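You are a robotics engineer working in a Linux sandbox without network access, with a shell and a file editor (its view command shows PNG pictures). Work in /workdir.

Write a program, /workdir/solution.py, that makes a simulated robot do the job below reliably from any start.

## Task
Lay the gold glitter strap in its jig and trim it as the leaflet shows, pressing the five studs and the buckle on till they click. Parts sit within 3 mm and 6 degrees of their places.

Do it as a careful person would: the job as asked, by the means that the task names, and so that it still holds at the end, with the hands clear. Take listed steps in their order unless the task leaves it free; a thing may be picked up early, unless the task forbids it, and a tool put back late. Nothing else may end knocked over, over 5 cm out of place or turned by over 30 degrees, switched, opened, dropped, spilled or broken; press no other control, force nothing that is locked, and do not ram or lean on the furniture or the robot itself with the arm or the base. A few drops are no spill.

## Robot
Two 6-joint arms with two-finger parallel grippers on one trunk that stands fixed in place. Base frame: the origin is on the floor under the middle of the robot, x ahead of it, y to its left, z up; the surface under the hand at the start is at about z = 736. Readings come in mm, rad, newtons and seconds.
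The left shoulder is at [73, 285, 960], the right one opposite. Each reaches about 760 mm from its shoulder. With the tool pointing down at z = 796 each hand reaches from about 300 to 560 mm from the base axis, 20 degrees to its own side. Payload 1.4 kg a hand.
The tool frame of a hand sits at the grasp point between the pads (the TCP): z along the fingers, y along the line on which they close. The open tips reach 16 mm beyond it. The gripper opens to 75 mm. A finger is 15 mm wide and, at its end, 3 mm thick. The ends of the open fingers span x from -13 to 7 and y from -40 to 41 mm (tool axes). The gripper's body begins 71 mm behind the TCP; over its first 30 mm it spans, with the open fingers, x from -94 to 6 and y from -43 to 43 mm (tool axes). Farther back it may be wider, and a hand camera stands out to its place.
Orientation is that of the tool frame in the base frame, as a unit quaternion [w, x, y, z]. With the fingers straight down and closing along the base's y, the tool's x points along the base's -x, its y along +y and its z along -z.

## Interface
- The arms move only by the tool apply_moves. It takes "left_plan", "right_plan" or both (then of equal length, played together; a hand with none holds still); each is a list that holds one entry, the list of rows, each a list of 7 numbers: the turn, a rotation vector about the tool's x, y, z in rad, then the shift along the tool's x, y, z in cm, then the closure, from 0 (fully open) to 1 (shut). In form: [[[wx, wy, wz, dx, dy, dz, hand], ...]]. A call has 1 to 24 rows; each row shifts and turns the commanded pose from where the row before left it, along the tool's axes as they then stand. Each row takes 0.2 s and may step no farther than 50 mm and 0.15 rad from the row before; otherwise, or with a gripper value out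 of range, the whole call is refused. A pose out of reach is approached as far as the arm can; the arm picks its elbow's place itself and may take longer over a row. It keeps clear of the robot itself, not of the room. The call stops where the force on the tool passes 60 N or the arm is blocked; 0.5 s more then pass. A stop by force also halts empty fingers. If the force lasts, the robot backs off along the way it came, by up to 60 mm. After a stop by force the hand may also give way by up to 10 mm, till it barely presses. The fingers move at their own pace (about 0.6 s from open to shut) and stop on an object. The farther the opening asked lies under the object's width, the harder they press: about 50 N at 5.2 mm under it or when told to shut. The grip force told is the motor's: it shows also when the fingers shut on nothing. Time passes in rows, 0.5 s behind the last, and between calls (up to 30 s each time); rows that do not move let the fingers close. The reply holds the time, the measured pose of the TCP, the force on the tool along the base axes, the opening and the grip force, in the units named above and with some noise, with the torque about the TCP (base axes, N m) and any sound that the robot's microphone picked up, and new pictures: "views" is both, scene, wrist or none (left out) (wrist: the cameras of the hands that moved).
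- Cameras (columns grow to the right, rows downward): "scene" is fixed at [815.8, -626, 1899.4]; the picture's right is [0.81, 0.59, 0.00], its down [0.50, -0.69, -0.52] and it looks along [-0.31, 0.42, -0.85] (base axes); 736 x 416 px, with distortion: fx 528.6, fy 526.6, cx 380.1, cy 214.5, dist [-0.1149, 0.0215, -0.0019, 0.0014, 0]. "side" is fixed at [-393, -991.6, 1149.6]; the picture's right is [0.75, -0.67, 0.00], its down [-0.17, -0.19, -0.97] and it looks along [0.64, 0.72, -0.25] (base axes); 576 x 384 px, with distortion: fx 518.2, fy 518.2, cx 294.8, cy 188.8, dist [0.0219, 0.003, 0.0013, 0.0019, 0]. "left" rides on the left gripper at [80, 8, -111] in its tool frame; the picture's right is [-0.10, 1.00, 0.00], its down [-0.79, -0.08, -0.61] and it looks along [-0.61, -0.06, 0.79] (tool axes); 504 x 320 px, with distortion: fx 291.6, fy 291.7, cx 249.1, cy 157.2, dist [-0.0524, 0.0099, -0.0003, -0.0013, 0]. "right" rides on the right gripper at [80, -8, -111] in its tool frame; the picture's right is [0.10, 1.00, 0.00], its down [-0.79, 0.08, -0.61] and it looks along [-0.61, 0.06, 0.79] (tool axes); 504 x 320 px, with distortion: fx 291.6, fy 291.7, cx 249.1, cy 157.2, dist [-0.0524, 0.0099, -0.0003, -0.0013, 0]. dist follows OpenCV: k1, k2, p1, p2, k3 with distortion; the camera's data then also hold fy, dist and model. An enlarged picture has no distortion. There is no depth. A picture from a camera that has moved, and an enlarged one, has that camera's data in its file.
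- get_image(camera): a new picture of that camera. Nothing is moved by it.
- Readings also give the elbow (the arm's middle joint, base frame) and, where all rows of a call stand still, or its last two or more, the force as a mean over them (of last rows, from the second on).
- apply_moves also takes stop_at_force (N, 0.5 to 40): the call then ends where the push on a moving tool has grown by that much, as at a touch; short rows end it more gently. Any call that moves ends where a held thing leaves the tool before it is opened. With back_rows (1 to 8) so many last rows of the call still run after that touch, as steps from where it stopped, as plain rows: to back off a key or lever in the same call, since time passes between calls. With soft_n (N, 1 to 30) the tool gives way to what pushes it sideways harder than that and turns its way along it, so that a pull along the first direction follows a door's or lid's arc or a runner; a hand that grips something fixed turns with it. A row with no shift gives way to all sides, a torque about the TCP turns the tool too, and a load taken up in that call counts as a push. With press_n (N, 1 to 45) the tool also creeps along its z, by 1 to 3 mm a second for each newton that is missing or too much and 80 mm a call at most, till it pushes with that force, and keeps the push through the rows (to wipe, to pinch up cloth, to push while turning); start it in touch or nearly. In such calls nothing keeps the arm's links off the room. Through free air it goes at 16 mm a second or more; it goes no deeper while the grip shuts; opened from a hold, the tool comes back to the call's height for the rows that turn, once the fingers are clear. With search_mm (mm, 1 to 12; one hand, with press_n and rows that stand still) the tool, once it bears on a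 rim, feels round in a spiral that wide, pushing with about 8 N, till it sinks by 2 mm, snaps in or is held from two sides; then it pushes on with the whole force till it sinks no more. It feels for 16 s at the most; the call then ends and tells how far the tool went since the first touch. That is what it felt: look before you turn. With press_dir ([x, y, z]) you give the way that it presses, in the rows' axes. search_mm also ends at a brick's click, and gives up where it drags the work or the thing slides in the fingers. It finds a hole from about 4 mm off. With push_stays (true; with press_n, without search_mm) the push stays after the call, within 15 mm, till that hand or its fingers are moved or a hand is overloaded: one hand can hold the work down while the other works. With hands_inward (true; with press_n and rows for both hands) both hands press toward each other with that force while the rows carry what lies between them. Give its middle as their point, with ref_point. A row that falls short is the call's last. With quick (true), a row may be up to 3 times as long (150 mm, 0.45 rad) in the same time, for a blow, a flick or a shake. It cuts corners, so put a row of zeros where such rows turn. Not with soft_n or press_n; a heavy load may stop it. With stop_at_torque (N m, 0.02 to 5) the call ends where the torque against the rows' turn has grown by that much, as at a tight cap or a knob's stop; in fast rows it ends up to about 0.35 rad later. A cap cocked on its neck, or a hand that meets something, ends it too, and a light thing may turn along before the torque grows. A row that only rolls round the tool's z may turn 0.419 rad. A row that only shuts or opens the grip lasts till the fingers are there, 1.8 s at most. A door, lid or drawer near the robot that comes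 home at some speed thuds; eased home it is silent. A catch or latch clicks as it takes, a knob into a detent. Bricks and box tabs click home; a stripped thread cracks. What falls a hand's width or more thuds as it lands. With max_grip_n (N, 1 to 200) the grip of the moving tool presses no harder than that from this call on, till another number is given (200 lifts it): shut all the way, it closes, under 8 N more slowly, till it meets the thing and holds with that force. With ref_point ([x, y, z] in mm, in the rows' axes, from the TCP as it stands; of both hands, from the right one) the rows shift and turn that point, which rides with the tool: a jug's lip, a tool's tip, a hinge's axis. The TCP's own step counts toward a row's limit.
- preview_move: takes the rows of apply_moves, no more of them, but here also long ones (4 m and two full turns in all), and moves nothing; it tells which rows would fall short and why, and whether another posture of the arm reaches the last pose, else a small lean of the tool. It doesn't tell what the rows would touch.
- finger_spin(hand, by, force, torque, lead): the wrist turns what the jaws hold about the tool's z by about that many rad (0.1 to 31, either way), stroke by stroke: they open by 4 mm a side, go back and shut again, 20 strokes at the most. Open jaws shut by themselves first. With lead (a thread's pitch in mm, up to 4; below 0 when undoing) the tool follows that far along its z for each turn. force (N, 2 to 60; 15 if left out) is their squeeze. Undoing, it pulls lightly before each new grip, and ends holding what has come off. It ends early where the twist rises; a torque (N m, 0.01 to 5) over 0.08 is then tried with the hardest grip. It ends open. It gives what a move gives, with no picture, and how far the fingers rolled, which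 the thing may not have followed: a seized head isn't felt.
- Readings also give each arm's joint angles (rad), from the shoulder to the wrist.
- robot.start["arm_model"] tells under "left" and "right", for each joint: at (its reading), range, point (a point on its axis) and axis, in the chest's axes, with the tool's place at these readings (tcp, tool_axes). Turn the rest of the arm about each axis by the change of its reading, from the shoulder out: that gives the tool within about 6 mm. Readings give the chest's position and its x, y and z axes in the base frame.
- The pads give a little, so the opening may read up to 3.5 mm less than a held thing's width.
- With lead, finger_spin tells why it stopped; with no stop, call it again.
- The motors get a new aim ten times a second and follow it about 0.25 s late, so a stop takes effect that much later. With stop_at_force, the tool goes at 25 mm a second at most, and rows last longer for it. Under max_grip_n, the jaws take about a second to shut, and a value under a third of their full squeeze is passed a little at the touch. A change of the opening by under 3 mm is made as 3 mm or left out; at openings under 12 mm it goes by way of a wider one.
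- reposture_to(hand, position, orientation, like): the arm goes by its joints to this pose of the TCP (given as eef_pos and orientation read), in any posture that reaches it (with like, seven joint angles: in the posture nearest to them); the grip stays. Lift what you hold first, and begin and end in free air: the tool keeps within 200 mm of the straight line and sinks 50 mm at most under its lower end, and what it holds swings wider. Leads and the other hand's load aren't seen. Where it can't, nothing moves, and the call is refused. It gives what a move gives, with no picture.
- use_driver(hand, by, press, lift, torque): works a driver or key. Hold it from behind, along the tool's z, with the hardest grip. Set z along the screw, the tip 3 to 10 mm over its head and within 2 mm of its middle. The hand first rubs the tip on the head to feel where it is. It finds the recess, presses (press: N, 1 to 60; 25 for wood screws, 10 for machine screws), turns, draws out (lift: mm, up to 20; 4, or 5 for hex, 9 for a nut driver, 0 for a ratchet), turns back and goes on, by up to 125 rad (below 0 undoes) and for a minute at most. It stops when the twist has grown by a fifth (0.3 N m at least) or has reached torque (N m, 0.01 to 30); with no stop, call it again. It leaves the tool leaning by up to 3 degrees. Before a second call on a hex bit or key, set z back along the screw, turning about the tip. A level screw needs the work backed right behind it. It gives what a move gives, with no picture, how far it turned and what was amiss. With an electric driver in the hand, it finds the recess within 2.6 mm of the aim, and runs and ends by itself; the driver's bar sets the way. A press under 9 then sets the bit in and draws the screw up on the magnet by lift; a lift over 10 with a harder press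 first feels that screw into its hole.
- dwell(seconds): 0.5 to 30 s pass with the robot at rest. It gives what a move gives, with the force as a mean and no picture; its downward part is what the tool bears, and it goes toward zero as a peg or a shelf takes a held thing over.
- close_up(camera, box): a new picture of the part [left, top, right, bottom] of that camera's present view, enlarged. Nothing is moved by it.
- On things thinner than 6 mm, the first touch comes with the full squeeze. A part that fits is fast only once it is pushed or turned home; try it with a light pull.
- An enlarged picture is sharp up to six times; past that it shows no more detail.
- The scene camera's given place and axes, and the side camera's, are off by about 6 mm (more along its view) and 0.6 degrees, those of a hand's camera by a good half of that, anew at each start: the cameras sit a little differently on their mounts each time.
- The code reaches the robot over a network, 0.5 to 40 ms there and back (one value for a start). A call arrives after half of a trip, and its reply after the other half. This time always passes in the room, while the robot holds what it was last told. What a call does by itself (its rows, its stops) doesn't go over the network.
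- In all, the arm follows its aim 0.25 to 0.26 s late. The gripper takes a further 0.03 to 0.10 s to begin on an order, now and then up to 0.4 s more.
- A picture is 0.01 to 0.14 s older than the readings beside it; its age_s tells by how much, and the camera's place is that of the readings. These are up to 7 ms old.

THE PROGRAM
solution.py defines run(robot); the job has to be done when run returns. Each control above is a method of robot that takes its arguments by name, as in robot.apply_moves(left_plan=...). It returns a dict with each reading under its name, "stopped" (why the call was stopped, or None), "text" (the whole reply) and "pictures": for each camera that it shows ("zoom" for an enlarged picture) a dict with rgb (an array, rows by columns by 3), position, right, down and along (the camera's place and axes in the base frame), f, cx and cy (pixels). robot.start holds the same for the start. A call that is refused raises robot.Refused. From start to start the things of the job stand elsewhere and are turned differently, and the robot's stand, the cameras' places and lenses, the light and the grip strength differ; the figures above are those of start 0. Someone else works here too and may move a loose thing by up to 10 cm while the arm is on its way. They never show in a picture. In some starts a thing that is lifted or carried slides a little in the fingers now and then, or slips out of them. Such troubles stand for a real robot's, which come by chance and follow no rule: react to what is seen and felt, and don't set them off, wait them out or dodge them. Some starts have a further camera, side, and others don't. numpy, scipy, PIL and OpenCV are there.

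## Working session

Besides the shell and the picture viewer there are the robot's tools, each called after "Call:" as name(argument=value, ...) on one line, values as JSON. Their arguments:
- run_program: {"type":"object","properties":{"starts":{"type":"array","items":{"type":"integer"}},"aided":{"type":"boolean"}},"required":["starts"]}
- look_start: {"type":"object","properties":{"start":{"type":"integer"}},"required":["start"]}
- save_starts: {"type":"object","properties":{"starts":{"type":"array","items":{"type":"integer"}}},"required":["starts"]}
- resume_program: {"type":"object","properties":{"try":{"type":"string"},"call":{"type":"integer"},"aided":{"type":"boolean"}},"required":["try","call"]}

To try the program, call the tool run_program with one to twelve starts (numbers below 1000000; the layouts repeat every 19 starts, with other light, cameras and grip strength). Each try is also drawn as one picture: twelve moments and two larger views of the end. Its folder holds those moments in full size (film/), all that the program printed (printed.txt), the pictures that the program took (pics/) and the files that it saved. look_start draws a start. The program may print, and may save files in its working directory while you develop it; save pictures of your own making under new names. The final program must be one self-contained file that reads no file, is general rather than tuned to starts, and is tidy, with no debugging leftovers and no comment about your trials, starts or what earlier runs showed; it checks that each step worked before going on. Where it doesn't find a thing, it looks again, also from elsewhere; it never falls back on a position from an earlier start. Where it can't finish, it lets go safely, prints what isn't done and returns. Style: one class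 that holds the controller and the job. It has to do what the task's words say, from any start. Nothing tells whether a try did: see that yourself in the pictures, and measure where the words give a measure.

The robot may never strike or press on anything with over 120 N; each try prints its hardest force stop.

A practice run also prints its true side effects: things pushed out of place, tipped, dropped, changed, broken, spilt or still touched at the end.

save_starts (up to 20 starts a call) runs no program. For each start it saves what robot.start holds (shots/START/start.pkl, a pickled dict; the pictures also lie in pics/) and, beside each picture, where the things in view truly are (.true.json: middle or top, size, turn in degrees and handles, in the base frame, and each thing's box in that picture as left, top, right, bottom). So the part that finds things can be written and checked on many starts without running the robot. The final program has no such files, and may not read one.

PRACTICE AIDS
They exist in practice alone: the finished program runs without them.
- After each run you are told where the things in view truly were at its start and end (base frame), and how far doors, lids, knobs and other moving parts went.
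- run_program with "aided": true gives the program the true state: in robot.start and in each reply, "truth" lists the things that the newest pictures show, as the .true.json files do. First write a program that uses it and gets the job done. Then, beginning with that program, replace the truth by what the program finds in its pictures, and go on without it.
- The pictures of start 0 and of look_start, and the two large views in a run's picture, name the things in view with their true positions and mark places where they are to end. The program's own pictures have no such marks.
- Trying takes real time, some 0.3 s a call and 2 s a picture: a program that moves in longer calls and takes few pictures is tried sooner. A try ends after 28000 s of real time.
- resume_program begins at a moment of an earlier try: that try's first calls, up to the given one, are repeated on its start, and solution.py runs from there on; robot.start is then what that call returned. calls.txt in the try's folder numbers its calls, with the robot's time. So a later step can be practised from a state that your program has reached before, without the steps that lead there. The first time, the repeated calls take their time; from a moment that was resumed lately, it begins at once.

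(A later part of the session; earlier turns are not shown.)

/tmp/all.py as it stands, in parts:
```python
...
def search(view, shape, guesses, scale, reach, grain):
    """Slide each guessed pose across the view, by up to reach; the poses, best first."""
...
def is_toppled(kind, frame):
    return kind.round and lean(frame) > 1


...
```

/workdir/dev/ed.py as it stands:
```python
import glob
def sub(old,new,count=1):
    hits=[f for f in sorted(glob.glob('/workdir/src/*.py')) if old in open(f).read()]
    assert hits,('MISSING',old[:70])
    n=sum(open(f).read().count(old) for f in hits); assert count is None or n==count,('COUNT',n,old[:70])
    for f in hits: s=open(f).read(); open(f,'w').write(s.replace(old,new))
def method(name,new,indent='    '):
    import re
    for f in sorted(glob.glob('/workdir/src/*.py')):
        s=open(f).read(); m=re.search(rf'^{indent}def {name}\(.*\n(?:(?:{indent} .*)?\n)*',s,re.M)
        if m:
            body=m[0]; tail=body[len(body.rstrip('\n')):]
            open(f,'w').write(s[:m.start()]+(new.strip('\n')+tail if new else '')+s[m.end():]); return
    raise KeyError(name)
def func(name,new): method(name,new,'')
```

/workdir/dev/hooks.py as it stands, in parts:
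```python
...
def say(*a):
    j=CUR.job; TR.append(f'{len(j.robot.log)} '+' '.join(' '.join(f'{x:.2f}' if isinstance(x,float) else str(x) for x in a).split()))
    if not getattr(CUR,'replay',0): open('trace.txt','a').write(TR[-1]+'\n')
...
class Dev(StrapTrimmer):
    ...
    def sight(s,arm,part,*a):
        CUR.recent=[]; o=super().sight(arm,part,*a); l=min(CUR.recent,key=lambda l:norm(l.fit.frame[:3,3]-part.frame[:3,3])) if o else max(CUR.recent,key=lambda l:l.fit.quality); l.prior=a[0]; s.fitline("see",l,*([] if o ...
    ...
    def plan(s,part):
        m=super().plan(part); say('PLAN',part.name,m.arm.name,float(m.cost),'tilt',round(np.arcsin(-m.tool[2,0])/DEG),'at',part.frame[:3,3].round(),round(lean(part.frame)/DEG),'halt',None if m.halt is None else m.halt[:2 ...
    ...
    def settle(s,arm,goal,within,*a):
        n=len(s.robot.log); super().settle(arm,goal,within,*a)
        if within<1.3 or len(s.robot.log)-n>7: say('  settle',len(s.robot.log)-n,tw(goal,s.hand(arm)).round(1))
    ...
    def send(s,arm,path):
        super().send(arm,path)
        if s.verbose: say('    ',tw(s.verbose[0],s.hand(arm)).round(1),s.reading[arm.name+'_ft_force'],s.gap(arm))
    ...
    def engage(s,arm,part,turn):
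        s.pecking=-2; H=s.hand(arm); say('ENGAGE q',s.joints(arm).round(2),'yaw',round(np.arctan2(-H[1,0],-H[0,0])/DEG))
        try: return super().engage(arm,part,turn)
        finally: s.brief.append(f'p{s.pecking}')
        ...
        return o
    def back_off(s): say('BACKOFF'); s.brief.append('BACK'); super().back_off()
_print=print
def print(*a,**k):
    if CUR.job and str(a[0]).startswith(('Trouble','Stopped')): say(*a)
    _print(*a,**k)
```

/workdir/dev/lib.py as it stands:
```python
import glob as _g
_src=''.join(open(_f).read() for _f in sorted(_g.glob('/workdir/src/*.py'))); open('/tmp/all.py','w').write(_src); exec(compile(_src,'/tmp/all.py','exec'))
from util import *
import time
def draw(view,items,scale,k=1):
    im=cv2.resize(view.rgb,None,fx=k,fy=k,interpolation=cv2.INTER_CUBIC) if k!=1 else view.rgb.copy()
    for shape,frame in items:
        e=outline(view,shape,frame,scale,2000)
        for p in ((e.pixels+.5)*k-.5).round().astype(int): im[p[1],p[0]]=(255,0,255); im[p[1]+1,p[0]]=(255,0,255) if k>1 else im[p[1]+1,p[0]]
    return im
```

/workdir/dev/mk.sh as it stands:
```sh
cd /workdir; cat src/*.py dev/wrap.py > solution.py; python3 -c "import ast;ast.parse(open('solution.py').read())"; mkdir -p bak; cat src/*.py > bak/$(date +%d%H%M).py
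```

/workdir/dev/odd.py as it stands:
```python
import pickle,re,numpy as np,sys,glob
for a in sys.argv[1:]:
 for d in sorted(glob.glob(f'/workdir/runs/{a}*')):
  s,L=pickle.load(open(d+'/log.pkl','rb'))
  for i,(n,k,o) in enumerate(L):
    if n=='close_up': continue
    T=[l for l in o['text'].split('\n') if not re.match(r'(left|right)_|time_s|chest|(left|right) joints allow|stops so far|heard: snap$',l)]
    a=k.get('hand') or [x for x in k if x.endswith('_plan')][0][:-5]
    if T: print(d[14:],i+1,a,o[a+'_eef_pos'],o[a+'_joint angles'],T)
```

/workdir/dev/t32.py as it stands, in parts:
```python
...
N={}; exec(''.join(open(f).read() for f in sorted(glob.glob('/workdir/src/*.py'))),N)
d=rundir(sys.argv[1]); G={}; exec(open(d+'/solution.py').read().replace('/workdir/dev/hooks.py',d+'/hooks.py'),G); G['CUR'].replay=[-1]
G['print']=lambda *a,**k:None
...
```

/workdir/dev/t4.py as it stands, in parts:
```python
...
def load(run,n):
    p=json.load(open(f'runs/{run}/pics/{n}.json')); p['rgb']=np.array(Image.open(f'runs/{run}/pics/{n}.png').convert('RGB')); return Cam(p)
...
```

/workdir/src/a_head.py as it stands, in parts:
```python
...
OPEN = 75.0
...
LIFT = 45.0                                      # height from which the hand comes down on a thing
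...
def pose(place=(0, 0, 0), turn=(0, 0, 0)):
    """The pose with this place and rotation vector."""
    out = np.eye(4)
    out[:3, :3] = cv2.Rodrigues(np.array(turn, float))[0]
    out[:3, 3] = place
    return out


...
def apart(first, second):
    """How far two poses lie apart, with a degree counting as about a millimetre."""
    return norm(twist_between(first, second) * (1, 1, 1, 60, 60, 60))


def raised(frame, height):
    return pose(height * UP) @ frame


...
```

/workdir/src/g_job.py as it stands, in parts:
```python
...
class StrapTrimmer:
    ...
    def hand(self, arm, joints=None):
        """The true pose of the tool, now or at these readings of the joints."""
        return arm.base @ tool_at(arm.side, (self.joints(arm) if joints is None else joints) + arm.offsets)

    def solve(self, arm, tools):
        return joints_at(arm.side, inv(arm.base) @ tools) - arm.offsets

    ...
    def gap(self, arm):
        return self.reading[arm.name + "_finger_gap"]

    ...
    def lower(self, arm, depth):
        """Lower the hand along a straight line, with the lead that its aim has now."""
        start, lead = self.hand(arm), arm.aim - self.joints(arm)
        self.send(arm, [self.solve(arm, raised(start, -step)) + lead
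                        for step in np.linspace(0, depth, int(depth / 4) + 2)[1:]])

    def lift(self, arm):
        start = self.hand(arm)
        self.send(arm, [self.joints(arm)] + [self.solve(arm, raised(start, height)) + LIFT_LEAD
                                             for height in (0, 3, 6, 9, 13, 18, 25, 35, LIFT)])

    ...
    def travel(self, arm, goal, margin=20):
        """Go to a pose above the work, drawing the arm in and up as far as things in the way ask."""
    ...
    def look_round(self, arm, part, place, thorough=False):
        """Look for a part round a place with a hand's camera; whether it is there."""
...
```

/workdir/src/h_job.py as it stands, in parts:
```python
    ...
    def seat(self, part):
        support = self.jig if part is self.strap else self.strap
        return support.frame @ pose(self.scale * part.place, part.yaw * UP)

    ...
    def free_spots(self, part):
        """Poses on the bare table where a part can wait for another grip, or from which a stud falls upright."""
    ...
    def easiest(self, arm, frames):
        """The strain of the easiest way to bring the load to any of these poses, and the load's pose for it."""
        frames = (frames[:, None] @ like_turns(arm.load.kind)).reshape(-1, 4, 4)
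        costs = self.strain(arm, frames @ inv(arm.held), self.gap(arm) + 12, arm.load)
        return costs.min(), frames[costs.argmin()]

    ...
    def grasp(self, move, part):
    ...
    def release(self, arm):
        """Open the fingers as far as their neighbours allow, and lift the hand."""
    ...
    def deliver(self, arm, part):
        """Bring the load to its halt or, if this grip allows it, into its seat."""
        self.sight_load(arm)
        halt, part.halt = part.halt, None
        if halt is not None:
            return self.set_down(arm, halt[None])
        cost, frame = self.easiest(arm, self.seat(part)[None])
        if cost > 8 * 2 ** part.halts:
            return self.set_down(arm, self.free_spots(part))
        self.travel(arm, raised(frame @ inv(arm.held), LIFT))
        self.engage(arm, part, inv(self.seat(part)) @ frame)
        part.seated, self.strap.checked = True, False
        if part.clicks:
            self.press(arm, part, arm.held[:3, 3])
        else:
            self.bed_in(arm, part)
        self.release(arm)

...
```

Call:
resume_program(try="031_start18", call=258, aided=true)

```text
start 18: the program ran to its end; ended at 1979 s after 629 calls; force stops 0; side effects: none; picture: runs/036_start18/film.png
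truly, at the start (base frame, mm): glitter strap middle [292.0, 285.0, 747.0], turned -49.0 degrees; large petal ring middle [479.0, -38.0, 734.0], turned -147.0 degrees; small petal ring middle [495.0, -215.0, 734.0], turned -95.0 degrees; yellow bead stud middle [382.0, -105.0, 737.0], turned 54.0 degrees; teal jewel stud middle [345.0, -9.0, 737.0], turned -26.0 degrees; teal jewel stud middle [308.0, -280.0, 737.0], turned -106.0 degrees; red jewel stud middle [266.0, -15.0, 737.0], turned 22.0 degrees; red jewel stud middle [282.0, -53.0, 737.0], turned -170.0 degrees; trim buckle middle [251.0, 108.0, 734.0], turned -136.0 degrees; strap leaflet middle [601.0, 132.0, 870.0], turned -78.0 degrees
truly, at the end (base frame, mm): glitter strap middle [398.0, 32.0, 765.0], turned -76.0 degrees; large petal ring middle [401.0, 19.0, 761.0], turned -136.0 degrees; small petal ring middle [401.0, 18.0, 769.0], turned -45.0 degrees; yellow bead stud middle [327.0, 52.0, 737.0], turned 70.0 degrees; teal jewel stud middle [332.0, 24.0, 737.0], turned 23.0 degrees; teal jewel stud middle [348.0, -288.0, 737.0], turned -96.0 degrees; red jewel stud middle [227.0, 6.0, 737.0], turned 55.0 degrees; red jewel stud middle [280.0, -50.0, 737.0], turned -170.0 degrees; trim buckle middle [247.0, 110.0, 734.0], turned -136.0 degrees
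031_start18_98
Trouble with the yellow stud: something keeps the hand from its place
Stopped: the yellow stud can't be set. Not done: yellow stud, first teal stud, second teal stud, first red stud, second red stud, buckle
[0l [0l p1 [1r p1 [2r p1 [3l [3lT BACK [3lT [3lT [3l [3rT [3l [3rT [3l [3rT [3l [3rT [3l [3lT [3l [3rT [3l [3rT [3l [3lT [3l [3rT [3l [3rT [3l [3rT [3l [3rT [3l [3rT [3l [3rT [3l [3rT [3l [3rT [3l [3rT [3l [3rT [3l [3rT [3l [3rT [3l [3rT [3l [3rT [3l [3rT [3l [3rT [3l [3rT [3l [3rT [3l BACK | real 2935 cpu 77
```

```bash
cd /workdir && awk '/PLAN yellow/{f=1} f{print; n++} n>42{exit}' runs/036_start18/trace.txt | cut -c1-130
```

```text
151 PLAN yellow stud left 0.05 tilt 0 at [ -3. -56. 0.] 1 halt None t 618.90
159 see q 0.88 [ -0. 2.2 13. -10.9 179.4 -0.6] sd 0.40
159 PLAN yellow stud left 4.57 tilt -25 at [ -0. -57. 15.] 180 halt [ 0. -75.68] t 643.60
161 see q 0.68 [-1.4 -0.2 -1.6 -0.7 0.1 15.1] sd 0.60
164 see q 0.77 [ 0. 0.2 0.3 -0. 0. 16.6] sd 0.30
170 see q 0.69 [-0.3 -0.5 -0. -0.4 0.2 26.8] sd 0.30
172 settle 1 [ 0.1 0.2 0.2 -0.2 -0.2 0.4]
173 gap 12.90 59.20
175 load q 0.79 [ 0.3 -0.5 0.4 0.4 -0. 0. ] sd 0.50 alt 0.79
182 Trouble with the yellow stud: something keeps the hand from its place
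182 BACKOFF
190 INSPECT strap
194 seat q 0.66 [-0.6 -0.3 -0.3 -0.5 -0.2 0.2] sd 0.10
196 see q 0.63 [ 1.3 -0.3 0.3 0.2 -0. 0.3] sd 0.10
196 -> 0 True [ 1.3 -0.3 0.3] 0.30
196 PLAN yellow stud left 4.44 tilt -86 at [-77. -82. 13.] 119 halt [ 3. -83.] t 695.70
199 see q 0.36 [ 3.9 3. -2.9 -29.2 26.3 -7.6] sd 0.80
199 PLAN yellow stud left 4.42 tilt -67 at [-73. -79. 11.] 92 halt [ 1.84 -81.84] t 704.80
201 see q 0.40 [ 0.5 -0.4 -1. -29.9 -0.1 -0.6] sd 0.80
205 see q 0.66 [ 2. -1.2 -1.7 -31.3 0.5 -2.1] sd 0.40
212 see q 0.66 [ 0. -0.5 0.1 -36.9 0.7 -0.4] sd 0.30
215 settle 2 [-0.5 -0.3 0.4 -0.5 0.1 -0. ]
216 gap 13.30 59.00
218 load q 0.52 [-0.4 0.2 0.1 -0. 0.1 -0. ] sd 0.50 alt 0.49
226 PLAN yellow stud left 1.19 tilt -20 at [ 2. -80. 9.] 31 halt None t 744.50
230 see q 0.62 [ -8.4 0.2 8.8 -27.7 83.1 -0.4] sd 0.60
230 PLAN yellow stud right 3.91 tilt 68 at [ 45. -99. 8.] 88 halt [ 1.63 -81.63] t 753.60
235 see q 0.42 [ -3.1 -4.7 -3. 113.9 34.6 7.6] sd 1.10
237 see q 0.62 [ -0.7 -0.5 3. 114. 38.8 7.7] sd 0.60
240 see q 0.64 [ 1.6 0.6 0.7 115.4 37.2 3. ] sd 0.50
246 settle 3 [ 0.1 -1.1 -0.4 0.3 0.3 -0.2]
247 gap 12.90 59.10
249 load q 0.54 [-0.8 -0.3 0.9 -0. 0.1 -0. ] sd 0.80 alt 0.56
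256 PLAN yellow stud left 0.63 tilt 10 at [ -7. -67. 15.] 23 halt None t 807.70
263 see q 0.54 [ -3.6 -5. 7.2 -68.5 52.2 6.8] sd 0.90
263 PLAN yellow stud right 7.25 tilt -61 at [-36. -73. 7.] 86 halt [ 41.54 -78.46] t 832.90
269 see q 0.46 [ 28.3 4. -5.9 77. -38.8 10.4] sd 0.80
269 PLAN yellow stud left 0.07 tilt 0 at [ -8. -69. 1.] 0 halt None t 855.40
277 see q 0.55 [ -2.9 -4.7 9.2 -70.7 50.1 5.1] sd 0.50
277 PLAN yellow stud right 30.59 tilt 67 at [-36. -71. 9.] 87 halt [ 1.57 -81.57] t 879.30
284 see q 0.40 [ 29.1 1.6 -9.7 78.4 -37.2 11. ] sd 1.20
284 PLAN yellow stud left 0.07 tilt 0 at [ -7. -70. -1.] 0 halt None t 902.80
293 see q 0.54 [ -2.9 -4.7 8.8 -77.5 39.1 -8.6] sd 0.50
```

```bash
cd /workdir/dev && cat > e15.py <<'EOF'
from ed import *
method('fetch','''
    def fetch(self, part):
        """Go to a loose part and lift it; if it lies otherwise than thought, only note how it lies."""
        move, planned = self.plan(part), part.frame
        arm = move.arm
        arm.gap = OPEN
        self.travel(arm, raised(planned @ move.tool, LIFT))
        if part is self.strap or is_toppled(part.kind, planned):
            part.lost = not self.sight(arm, part, planned, 25 if part is self.strap else 10)
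        else:
            part.lost = not any(self.look_round(arm, part, planned[:3, 3], thorough) for thorough in (False, True))
        if part.lost:
            self.ruled_out.append((part.kind, planned[:2, 3]))
        elif apart(planned, part.frame) < 18:
            self.grasp(move, part)
            part.halt = move.halt
            self.lift(arm)
''')
method('set_down','''
    def set_down(self, arm, spots):
        """Leave the load on the table. A stud that was toppled has to be sought anew, by its colour."""
        part, toppled = arm.load, is_toppled(arm.load.kind, arm.load.frame)
        cost, frame = self.easiest(arm, spots)
        if np.isinf(cost):
            raise RuntimeError(f"there is no place to leave the {part.name}")
        self.travel(arm, raised(frame @ inv(arm.held), LIFT))
        self.settle(arm, raised(frame @ inv(arm.held), 18), 2.5)
        self.lower(arm, 24)
        self.release(arm)
        part.lost, part.halts = toppled, part.halts + (not toppled)
''')
EOF
python3 e15.py; cd ..; sh dev/mk.sh; cd dev; python3 aims.py 036_start18 176 183
```

```text
176 24 [-581  979 1330 1039 -594  109] [ 2 10  2 -3 -7  8] [320.4  13.  791.3] [-4.1  1.5  0.6]
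177 3 [-569 1007 1297 1052 -607  292] [  3   9   7  -3 -10   5] [324.1   6.3 791.8] [-0.4  0.2 -0.1]
178 3 [-567 1044 1310  999 -614  295] [  1  30  12 -27  -3   4] [323.7   5.9 773.1] [-0.2  0.6  3.7]
179 2 [-566 1047 1311  995 -624  296] [ -1  40  20 -45   7   2] [323.5   5.3 772.5] [-2.   1.6  7. ]
180 2 [-564 1051 1310  993 -634  295] [ -1  51  26 -58  19   1] [323.5   4.5 772.2] [-1.1  1.6  9.4]
181 2 [-565 1058 1304  998 -639  296] [ -1  61  31 -68  35   1] [322.9   3.5 771.7] [-1.3  2.1 11.4]
182 2 [-564 1061 1300  998 -639  296] [ -3  71  35 -75  49   2] [323.7   3.8 770.9] [ 0.   0.5 12.3]
183 6 [-562 1053 1296 1010 -643  300] [ -1   8   4 -13   4  -4] [324.3   3.3 775.9] [-0.6  1.9  1.1]
```

Call:
resume_program(try="031_start18", call=258, aided=true)

```text
start 18: the program ran to its end; ended at 1527 s after 777 calls; force stops 0; side effects: none; picture: runs/037_start18/film.png
truly, at the start (base frame, mm): glitter strap middle [292.0, 285.0, 747.0], turned -49.0 degrees; large petal ring middle [479.0, -38.0, 734.0], turned -147.0 degrees; small petal ring middle [495.0, -215.0, 734.0], turned -95.0 degrees; yellow bead stud middle [382.0, -105.0, 737.0], turned 54.0 degrees; teal jewel stud middle [345.0, -9.0, 737.0], turned -26.0 degrees; teal jewel stud middle [308.0, -280.0, 737.0], turned -106.0 degrees; red jewel stud middle [266.0, -15.0, 737.0], turned 22.0 degrees; red jewel stud middle [282.0, -53.0, 737.0], turned -170.0 degrees; trim buckle middle [251.0, 108.0, 734.0], turned -136.0 degrees; strap leaflet middle [601.0, 132.0, 870.0], turned -78.0 degrees
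truly, at the end (base frame, mm): glitter strap middle [399.0, 34.0, 765.0], turned -77.0 degrees; large petal ring middle [403.0, 20.0, 761.0], turned -137.0 degrees; small petal ring middle [403.0, 20.0, 769.0], turned -46.0 degrees; yellow bead stud middle [402.0, 20.0, 779.0], turned 13.0 degrees; teal jewel stud middle [412.0, -18.0, 763.0], turned -151.0 degrees; teal jewel stud middle [393.0, 58.0, 763.0], turned 7.0 degrees; red jewel stud middle [417.0, -41.0, 763.0], turned 33.0 degrees; red jewel stud middle [388.0, 81.0, 763.0], turned -18.0 degrees; trim buckle middle [379.0, 118.0, 761.0], turned 104.0 degrees
truly, parts that move: label printer power switch turns from 0 (shut) to 90 (open) degrees: -0 at the start, -0 to -0 on the way, -0 at the end
031_start18_98
Trouble with the yellow stud: something keeps the hand from its place
Trouble with the yellow stud: the yellow stud isn't under the fingers
Trouble with the buckle: the arm can't follow its path
Done: the strap lies in its jig with all its trims on.
[0l [0l p1 [1r p1 [2r p2 [3l [3lT BACK FIND [3l [3rT FIND [3l BACK [3lT [3l p4 snap F26 FIND [4lT slid FIND [4l p1 snap F19 FIND [5rT [5r FIND [5lT FIND [5l p1 snap F12 [6l p3 snap F19 FIND [7lT [7lT FIND [7l p2 snap F11 [8r BACK [8r p1 snap F39 BACK | real 3741 cpu 105
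```

```bash
cd /workdir/dev && cat > e16.py <<'EOF'
from ed import *
sub('''        if halt is not None:
            return self.set_down(arm, halt[None])
        cost, frame = self.easiest(arm, self.seat(part)[None])
        if cost > 8 * 2 ** part.halts:
            return self.set_down(arm, self.free_spots(part))
''','''        cost, frame = self.easiest(arm, (self.seat(part) if halt is None else halt)[None])
        if cost > 8 * 2 ** part.halts or is_toppled(part.kind, part.frame):
            return self.set_down(arm, self.free_spots(part))
        if halt is not None:
            return self.set_down(arm, halt[None])
''')
EOF
python3 e16.py; python3 - <<'EOF'
s=open('/workdir/dev/hooks.py').read()
s=s.replace("    def back_off(s):",'''    def inject(s,arm,where):
        import os
        if not os.path.exists('/workdir/dev/inject') and not getattr(CUR,'inject',0): return
        if not hasattr(s,'todo'):
            rng=np.random.default_rng(int(s.robot.start['left_eef_pos'][0]*10+s.robot.start['right_eef_pos'][2]*1000)); s.todo={int(k):rng.choice(['mid','jig']) for k in rng.permutation(9)[:4]}
        if arm.load and s.todo.get(arm.load.step)==where:
            del s.todo[arm.load.step]; say('DROP',where); s.brief.append('DROP'+where); g=1-(s.gap(arm)+6)/75
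            s.reading=s.robot.apply_moves(**{arm.name+'_plan':[[[0]*6+[g]]*3+[[0]*6+[1]]*3]})
    def deliver(s,arm,part):
        if part.halt is None and getattr(s,'todo',{}).get(part.step)=='mid':
            H=s.hand(arm); s.send(arm,[s.solve(arm,pose(-H[:3,3]*(.4,.4,-.2))@H)])
        s.inject(arm,'mid'); super().deliver(arm,part)
    def back_off(s):''')
s=s.replace("        s.pecking=-2;","        s.inject(arm,'jig'); s.pecking=-2;")
open('/workdir/dev/hooks.py','w').write(s)
EOF
touch inject; cd ..; sh dev/mk.sh
```

```text
(no output)
```

Call:
run_program(starts=[19,22,26,27], aided=true)

```text
start 19: the program ran to its end; ended at 1070 s after 809 calls; force stops 0; side effects: none; picture: runs/038_start19/film.png
truly, at the start (base frame, mm): glitter strap middle [456.0, 163.0, 766.0], turned -51.0 degrees; large petal ring middle [585.0, -230.0, 740.0], turned -120.0 degrees; small petal ring middle [369.0, -210.0, 740.0], turned -180.0 degrees; yellow bead stud middle [401.0, -350.0, 742.0], turned 142.0 degrees; teal jewel stud middle [313.0, -299.0, 742.0], turned 145.0 degrees; teal jewel stud middle [369.0, -416.0, 742.0], turned 88.0 degrees; red jewel stud middle [472.0, -377.0, 742.0], turned -174.0 degrees; red jewel stud middle [583.0, -356.0, 742.0], turned 6.0 degrees; trim buckle middle [418.0, -104.0, 740.0], turned -54.0 degrees
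truly, at the end (base frame, mm): glitter strap middle [504.0, -69.0, 773.0], turned -98.0 degrees; large petal ring middle [501.0, -83.0, 768.0], turned -99.0 degrees; small petal ring middle [501.0, -83.0, 777.0], turned 50.0 degrees; yellow bead stud middle [501.0, -84.0, 788.0], turned 20.0 degrees; teal jewel stud middle [507.0, -42.0, 771.0], turned 125.0 degrees; teal jewel stud middle [496.0, -126.0, 771.0], turned -74.0 degrees; red jewel stud middle [492.0, -151.0, 771.0], turned -7.0 degrees; red jewel stud middle [511.0, -17.0, 771.0], turned 34.0 degrees; trim buckle middle [516.0, 23.0, 768.0], turned -97.0 degrees
Trouble with the strap: the strap isn't seen in the hand
Trouble with the second teal stud: the second teal stud isn't seen in the hand
Trouble with the second red stud: the second red stud isn't seen in the hand
Done: the strap lies in its jig with all its trims on.
[0l DROPmid BACK FIND [0l [0r p1 [1r p3 [2r p1 [3r slid p1 snap F33 [4r p1 snap F35 [5r DROPmid BACK FIND [5r p2 snap F29 [6r p1 snap F28 [7r DROPjig p-2 BACK FIND [7lT FIND [7lT FIND [7rT FIND [7r p1 snap F22 [8r [8l DROPjig slid slid p3 snap F31 BACK | real 788 cpu 108

start 22: the program ran to its end; ended at 2103 s after 1536 calls; force stops 0; side effects: none; picture: runs/038_start22/film.png
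truly, at the start (base frame, mm): glitter strap middle [460.0, 139.0, 769.0], turned 65.0 degrees; large petal ring middle [389.0, -112.0, 748.0], turned -125.0 degrees; small petal ring middle [561.0, -252.0, 748.0], turned -132.0 degrees; yellow bead stud middle [331.0, -64.0, 751.0], turned -168.0 degrees; teal jewel stud middle [543.0, -143.0, 751.0], turned -68.0 degrees; teal jewel stud middle [369.0, -471.0, 751.0], turned -167.0 degrees; red jewel stud middle [514.0, -482.0, 751.0], turned -16.0 degrees; red jewel stud middle [486.0, -444.0, 751.0], turned 34.0 degrees; trim buckle middle [536.0, -368.0, 748.0], turned -62.0 degrees
truly, at the end (base frame, mm): glitter strap middle [486.0, -132.0, 778.0], turned -96.0 degrees; large petal ring middle [485.0, -145.0, 774.0], turned 26.0 degrees; small petal ring middle [485.0, -146.0, 781.0], turned 53.0 degrees; yellow bead stud middle [485.0, -145.0, 792.0], turned 28.0 degrees; teal jewel stud middle [489.0, -108.0, 776.0], turned -176.0 degrees; teal jewel stud middle [481.0, -183.0, 776.0], turned -127.0 degrees; red jewel stud middle [478.0, -205.0, 776.0], turned -178.0 degrees; red jewel stud middle [491.0, -85.0, 776.0], turned 44.0 degrees; trim buckle middle [495.0, -49.0, 774.0], turned -97.0 degrees
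Trouble with the strap: the strap isn't seen in the hand
Trouble with the yellow stud: the yellow stud isn't seen in the hand
Trouble with the first teal stud: the first teal stud isn't seen in the hand
Trouble with the first teal stud: something keeps the hand from its place
Trouble with the first teal stud: something keeps the hand from its place
Trouble with the first teal stud: something keeps the hand from its place
Trouble with the first teal stud: something keeps the hand from its place
Trouble with the first teal stud: something keeps the hand from its place
Trouble with the first teal stud: something keeps the hand from its place
Trouble with the first teal stud: the first teal stud doesn't go into its seat
Trouble with the first teal stud: the first teal stud doesn't go into its seat
Trouble with the second red stud: the second red stud isn't seen in the hand
Done: the strap lies in its jig with all its trims on.
[0l DROPmid BACK FIND [0l [0r p1 [1r p1 [2r p4 [3r DROPjig p-2 BACK FIND [3r [3rT FIND [3r p1 snap F34 [4r DROPjig p-2 BACK FIND [4r p0 BACK [4r p0 BACK [4r p0 BACK [4r p0 BACK [4r p0 BACK [4r p0 BACK [4r p14 BACK [4r p14 BACK [4r p1 snap F29 [5r FIND [5rT FIND [5rT [5r FIND [5rT FIND [5rT FIND [5r p2 snap F35 [6r p2 snap F40 [7r DROPmid BACK FIND [7rT [7rT FIND [7r p1 snap F39 [8r p1 snap F35 BAD2 BACK | real 1630 cpu 165

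start 26: the program ran to its end; ended at 1851 s after 1100 calls; force stops 0; side effects: none; picture: runs/038_start26/film.png
truly, at the start (base frame, mm): glitter strap middle [456.0, 232.0, 761.0], turned -18.0 degrees; large petal ring middle [538.0, -11.0, 743.0], turned 109.0 degrees; small petal ring middle [322.0, -171.0, 743.0], turned -24.0 degrees; yellow bead stud middle [293.0, -107.0, 745.0], turned 155.0 degrees; teal jewel stud middle [365.0, -33.0, 745.0], turned 67.0 degrees; teal jewel stud middle [398.0, 59.0, 745.0], turned -58.0 degrees; red jewel stud middle [317.0, -308.0, 745.0], turned 34.0 degrees; red jewel stud middle [303.0, 49.0, 745.0], turned -58.0 degrees; trim buckle middle [399.0, -259.0, 743.0], turned -11.0 degrees
truly, at the end (base frame, mm): glitter strap middle [459.0, 44.0, 773.0], turned -95.0 degrees; large petal ring middle [458.0, 31.0, 769.0], turned 145.0 degrees; small petal ring middle [458.0, 31.0, 776.0], turned -7.0 degrees; yellow bead stud middle [293.0, -107.0, 745.0], turned 155.0 degrees; teal jewel stud middle [365.0, -33.0, 745.0], turned 67.0 degrees; teal jewel stud middle [398.0, 59.0, 745.0], turned -58.0 degrees; red jewel stud middle [317.0, -308.0, 745.0], turned 34.0 degrees; red jewel stud middle [303.0, 49.0, 745.0], turned -58.0 degrees; trim buckle middle [399.0, -259.0, 743.0], turned -11.0 degrees
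Trouble with the strap: the strap isn't seen in the hand
Trouble with the small pink ring: the small pink ring isn't seen in the hand
Trouble with the small pink ring: the small pink ring is nowhere to be seen
Trouble with the small pink ring: the small pink ring is nowhere to be seen
Trouble with the small pink ring: the small pink ring is nowhere to be seen
Trouble with the small pink ring: the small pink ring is nowhere to be seen
Trouble with the small pink ring: the small pink ring is nowhere to be seen
Trouble with the small pink ring: the small pink ring is nowhere to be seen
Trouble with the small pink ring: the small pink ring is nowhere to be seen
Trouble with the small pink ring: the small pink ring is nowhere to be seen
Trouble with the small pink ring: the small pink ring is nowhere to be seen
Trouble with the small pink ring: the small pink ring is nowhere to be seen
Trouble with the small pink ring: the small pink ring is nowhere to be seen
Stopped: the small pink ring can't be set. Not done: small pink ring, yellow stud, first teal stud, second teal stud, first red stud, second red stud, buckle
[0l DROPjig p-2 BACK FIND [0r p1 [1r p2 [2r DROPjig p-2 BACK FIND BACK FIND BACK FIND BACK FIND BACK FIND BACK FIND BACK FIND BACK FIND BACK FIND BACK FIND BACK FIND BACK BACK | real 1023 cpu 126

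start 27: the program ran to its end; ended at 839 s after 553 calls; force stops 0; side effects: none; picture: runs/038_start27/film.png
truly, at the start (base frame, mm): glitter strap middle [391.0, 173.0, 768.0], turned -60.0 degrees; large petal ring middle [229.0, -218.0, 752.0], turned -103.0 degrees; small petal ring middle [233.0, -139.0, 752.0], turned 78.0 degrees; yellow bead stud middle [250.0, -51.0, 754.0], turned -96.0 degrees; teal jewel stud middle [257.0, -354.0, 754.0], turned 145.0 degrees; teal jewel stud middle [410.0, -139.0, 754.0], turned -151.0 degrees; red jewel stud middle [284.0, -223.0, 754.0], turned -122.0 degrees; red jewel stud middle [427.0, -97.0, 754.0], turned 15.0 degrees; trim buckle middle [341.0, -239.0, 752.0], turned -79.0 degrees; strap leaflet middle [614.0, -28.0, 887.0], turned -99.0 degrees
truly, at the end (base frame, mm): glitter strap middle [359.0, -23.0, 783.0], turned -97.0 degrees; large petal ring middle [357.0, -37.0, 778.0], turned -36.0 degrees; small petal ring middle [358.0, -37.0, 786.0], turned 114.0 degrees; yellow bead stud middle [358.0, -37.0, 797.0], turned -106.0 degrees; teal jewel stud middle [422.0, -179.0, 755.0], turned 113.0 degrees; teal jewel stud middle [362.0, 2.0, 781.0], turned 72.0 degrees; red jewel stud middle [284.0, -223.0, 754.0], turned -122.0 degrees; red jewel stud middle [427.0, -97.0, 754.0], turned 15.0 degrees; trim buckle middle [341.0, -239.0, 752.0], turned -79.0 degrees
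Trouble with the strap: the strap isn't seen in the hand
Trouble with the yellow stud: the yellow stud isn't seen in the hand
Trouble with the second teal stud: the second teal stud isn't seen in the hand
Trouble with the second teal stud: the arm can't follow its path
Trouble with the second teal stud: the arm can't follow its path
Trouble with the second teal stud: the arm can't follow its path
Trouble with the second teal stud: the arm can't follow its path
Trouble with the second teal stud: the arm can't follow its path
Trouble with the second teal stud: the arm can't follow its path
Trouble with the second teal stud: the arm can't follow its path
Trouble with the second teal stud: the arm can't follow its path
Trouble with the second teal stud: the arm can't follow its path
Trouble with the second teal stud: the arm can't follow its path
Trouble with the second teal stud: the arm can't follow its path
Stopped: the second teal stud can't be set. Not done: second teal stud, first red stud, second red stud, buckle
[0l DROPjig p-2 BACK FIND [0r p1 [1r p1 [2r p2 [3r DROPmid BACK FIND [3r p2 snap F20 [4r p3 snap F8 [5r DROPmid BACK FIND [5lT BACK [5lT BACK [5lT BACK [5lT BACK [5lT BACK [5lT BACK [5lT BACK [5lT BACK [5lT BACK [5lT BACK [5lT BACK BACK | real 560 cpu 90
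```

```bash
cd /workdir/dev && sed -i "s/a=k.get('hand') or \[x for x in k if x.endswith('_plan')\]\[0\]\[:-5\]/a=k.get('hand') or ([x for x in k if x.endswith('_plan')]+['left_plan'])[0][:-5]/" odd.py; python3 odd.py 038_start27 | head -4 | cut -c1-330; grep "PLAN second teal" ../runs/038_start27/trace.txt | head -5; cat > t34.py <<'EOF'
import re,glob,sys,numpy as np
A={}
for d in sorted(sum([glob.glob(f'/workdir/runs/{r}_*') for r in sys.argv[1:]],[])):
    L=open(d+'/trace.txt').read().split('\n')
    for i,l in enumerate(L):
        m=re.search(r'-> (\d) True',l)
        if m and 'see' in L[i-1]: A.setdefault(int(m[1]),[]).append(float(L[i-1].split()[3]))
for k,v in A.items(): print(k,sorted(v)[:5],np.median(v))
EOF
python3 t34.py 025 028 030 038; grep -B8 -A8 " 2 False" ../runs/038_start22/trace.txt | cut -c1-140
```

```text
038_start27 419 left [204.6, 189.2, 807.1] [0.312, 0.714, 0.0, 2.002, 1.325, 0.955, -1.805] ["left hand out of reach, approached as far as the arm can: row 11 (row 11: the arm would meet the robot's body; short by 3.0 mm and 0.017 rad)"]
038_start27 431 left [200.6, 161.1, 794.3] [0.497, 0.792, 0.0, 1.902, 1.302, 0.986, -1.588] ["left hand out of reach, approached as far as the arm can: row 8 (row 8: the arm would meet the robot's body; short by 6.0 mm and 0.07 rad)"]
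038_start27 443 left [200.6, 161.0, 793.3] [0.497, 0.796, 0.0, 1.901, 1.304, 0.986, -1.606] ["left hand out of reach, approached as far as the arm can: row 8 (row 8: the arm would meet the robot's body; short by 6.0 mm and 0.052 rad)"]
038_start27 455 left [201.3, 159.8, 793.1] [0.499, 0.796, 0.0, 1.899, 1.299, 0.984, -1.595] ["left hand out of reach, approached as far as the arm can: row 8 (row 8: the arm would meet the robot's body; short by 7.0 mm and 0.07 rad)"]
382 PLAN second teal stud right 0.79 tilt -10 at [341. -65. -1.] 0 halt None t 528.80
417 PLAN second teal stud left 623.31 tilt -77 at [-161. -220. 12.] 135 halt [ 3.39 -83.39] t 578.60
429 PLAN second teal stud left 623.82 tilt -77 at [-161. -220. 12.] 135 halt [ 3.39 -83.39] t 605.50
441 PLAN second teal stud left 624.41 tilt -77 at [-161. -220. 12.] 135 halt [ 3.39 -83.39] t 627.40
453 PLAN second teal stud left 625.03 tilt -77 at [-161. -220. 12.] 135 halt [ 3.39 -83.39] t 649.40
0 [0.33, 0.34, 0.35, 0.35, 0.36] 0.54
1 [0.5, 0.5, 0.53, 0.53, 0.54] 0.57
2 [0.49, 0.49, 0.49, 0.5, 0.51] 0.56
3 [0.46, 0.47, 0.47, 0.5, 0.51] 0.56
4 [0.45, 0.49, 0.51, 0.51, 0.52] 0.565
5 [0.48, 0.51, 0.51, 0.52, 0.54] 0.61
6 [0.5, 0.5, 0.54, 0.54, 0.55] 0.625
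7 [0.52, 0.55, 0.59, 0.59, 0.59] 0.67
8 [0.51, 0.51, 0.51, 0.51, 0.52] 0.625
1497 see q 0.49 [ 0.1 -0.4 -0.1 0.1 0. 0. ] sd 0.40
1499 see q 0.54 [ 0.2 -0.3 -0.2 0. -0.1 -0. ] sd 0.30
1502 settle 3 [ 0.5 0.3 0.4 -0.4 -0.4 0.3]
1503 gap 26.30 52.70
1505 load q 0.54 [ 0.2 0.8 0.3 -0.1 0.1 -0.2] sd 0.40 alt 0.53
1506 seat q 0.30 [-0.3 -0.8 -0.3 0. 0.1 -0.2] sd 0.30 OFF [ 0.6 0.6 -0.3] -7.10 true [0.8 0.5 0.7] 0 F 1.80
1508 load q 0.54 [ 0. 0.8 0.3 -0.1 0.2 -0.2] sd 0.40 alt 0.54
1509 seat q 0.33 [ 0.1 -0.7 -0.2 0. 0.1 -0.2] sd 0.30 OFF [ 0.3 0.6 -0.3] -0.60 true [0.8 0.5 0.7] 1 F 1.70
1512 -> 2 False [ 0.7 0.6 -0.3] -0.60
1512 INSPECT strap
1516 seat q 0.57 [-1.1 -0.2 0.3 0.1 0.2 0.1] sd 0.10
1518 see q 0.34 [ 1. 0.3 0.3 0.2 0.1 -0.1] sd 0.20
1518 -> 0 True [1. 0.3 0.3] -0.10
1518 INSPECT small pink ring
1519 seat q 0.33 [ 0. -0.1 0. 0.1 0.1 -0.2] sd 0.30 true [0.8 0.5 0.7] 0
1520 see q 0.49 [ 0.6 0.5 -0.2 0.2 -0.1 -0.6] sd 0.40
1520 -> 2 True [ 0.6 0.5 -0.2] -0.60
```

```bash
cd /workdir && ls && ls dev src && wc -l src/*.py
```

```text
bak
dev
pics
runs
shots
solution.py
src
start0
dev:
a.png
aims.py
b.png
base1.py
base2.py
calls.py
cam.py
e1.py
e10.py
e11.py
e12.py
e13.py
e14.py
e15.py
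e16.py
e2.py
e3.py
e4.py
e5.py
e6.py
e7.py
e8.py
e9.py
ed.py
exp.py
exp_toppled.py
fits.pkl
fits16.pkl
geo.py
geo2.py
geo3.py
hooks.py
inject
jigs.pkl
jigs2.pkl
kin.py
leads.py
leaf.png
leaf.py
leafb.png
lib.py
lying.pkl
m0.png
m1.png
m2.png
mk.sh
mosaic.py
odd.py
plans.py
presses.py
queue.txt
rel.py
replay.py
sheet.py
smoke.py
state.py
states
sync.py
t1.py
t10.py
t11.py
t12.py
t13.py
t14.py
t15.py
t16.py
t17.py
t18.py
t19.py
t2.py
t20.py
t21.py
t22.py
t23.py
t24.py
t25.py
t26.py
t27.py
t28.py
t29.py
t3.py
t30.py
t31.py
t32.py
t33.py
t34.py
t4.py
t5.py
t6.py
t7.py
t8.py
t9.py
trace.txt
truth.py
util.py
worlds.pkl
worlds.py
wrap.py

src:
a_head.py
b_shapes.py
c_vision.py
d_find.py
e_arm.py
f_kinds.py
g_job.py
h_job.py
  100 src/a_head.py
  174 src/b_shapes.py
  173 src/c_vision.py
  139 src/d_find.py
   47 src/e_arm.py
   65 src/f_kinds.py
  422 src/g_job.py
  422 src/h_job.py
 1542 total
```

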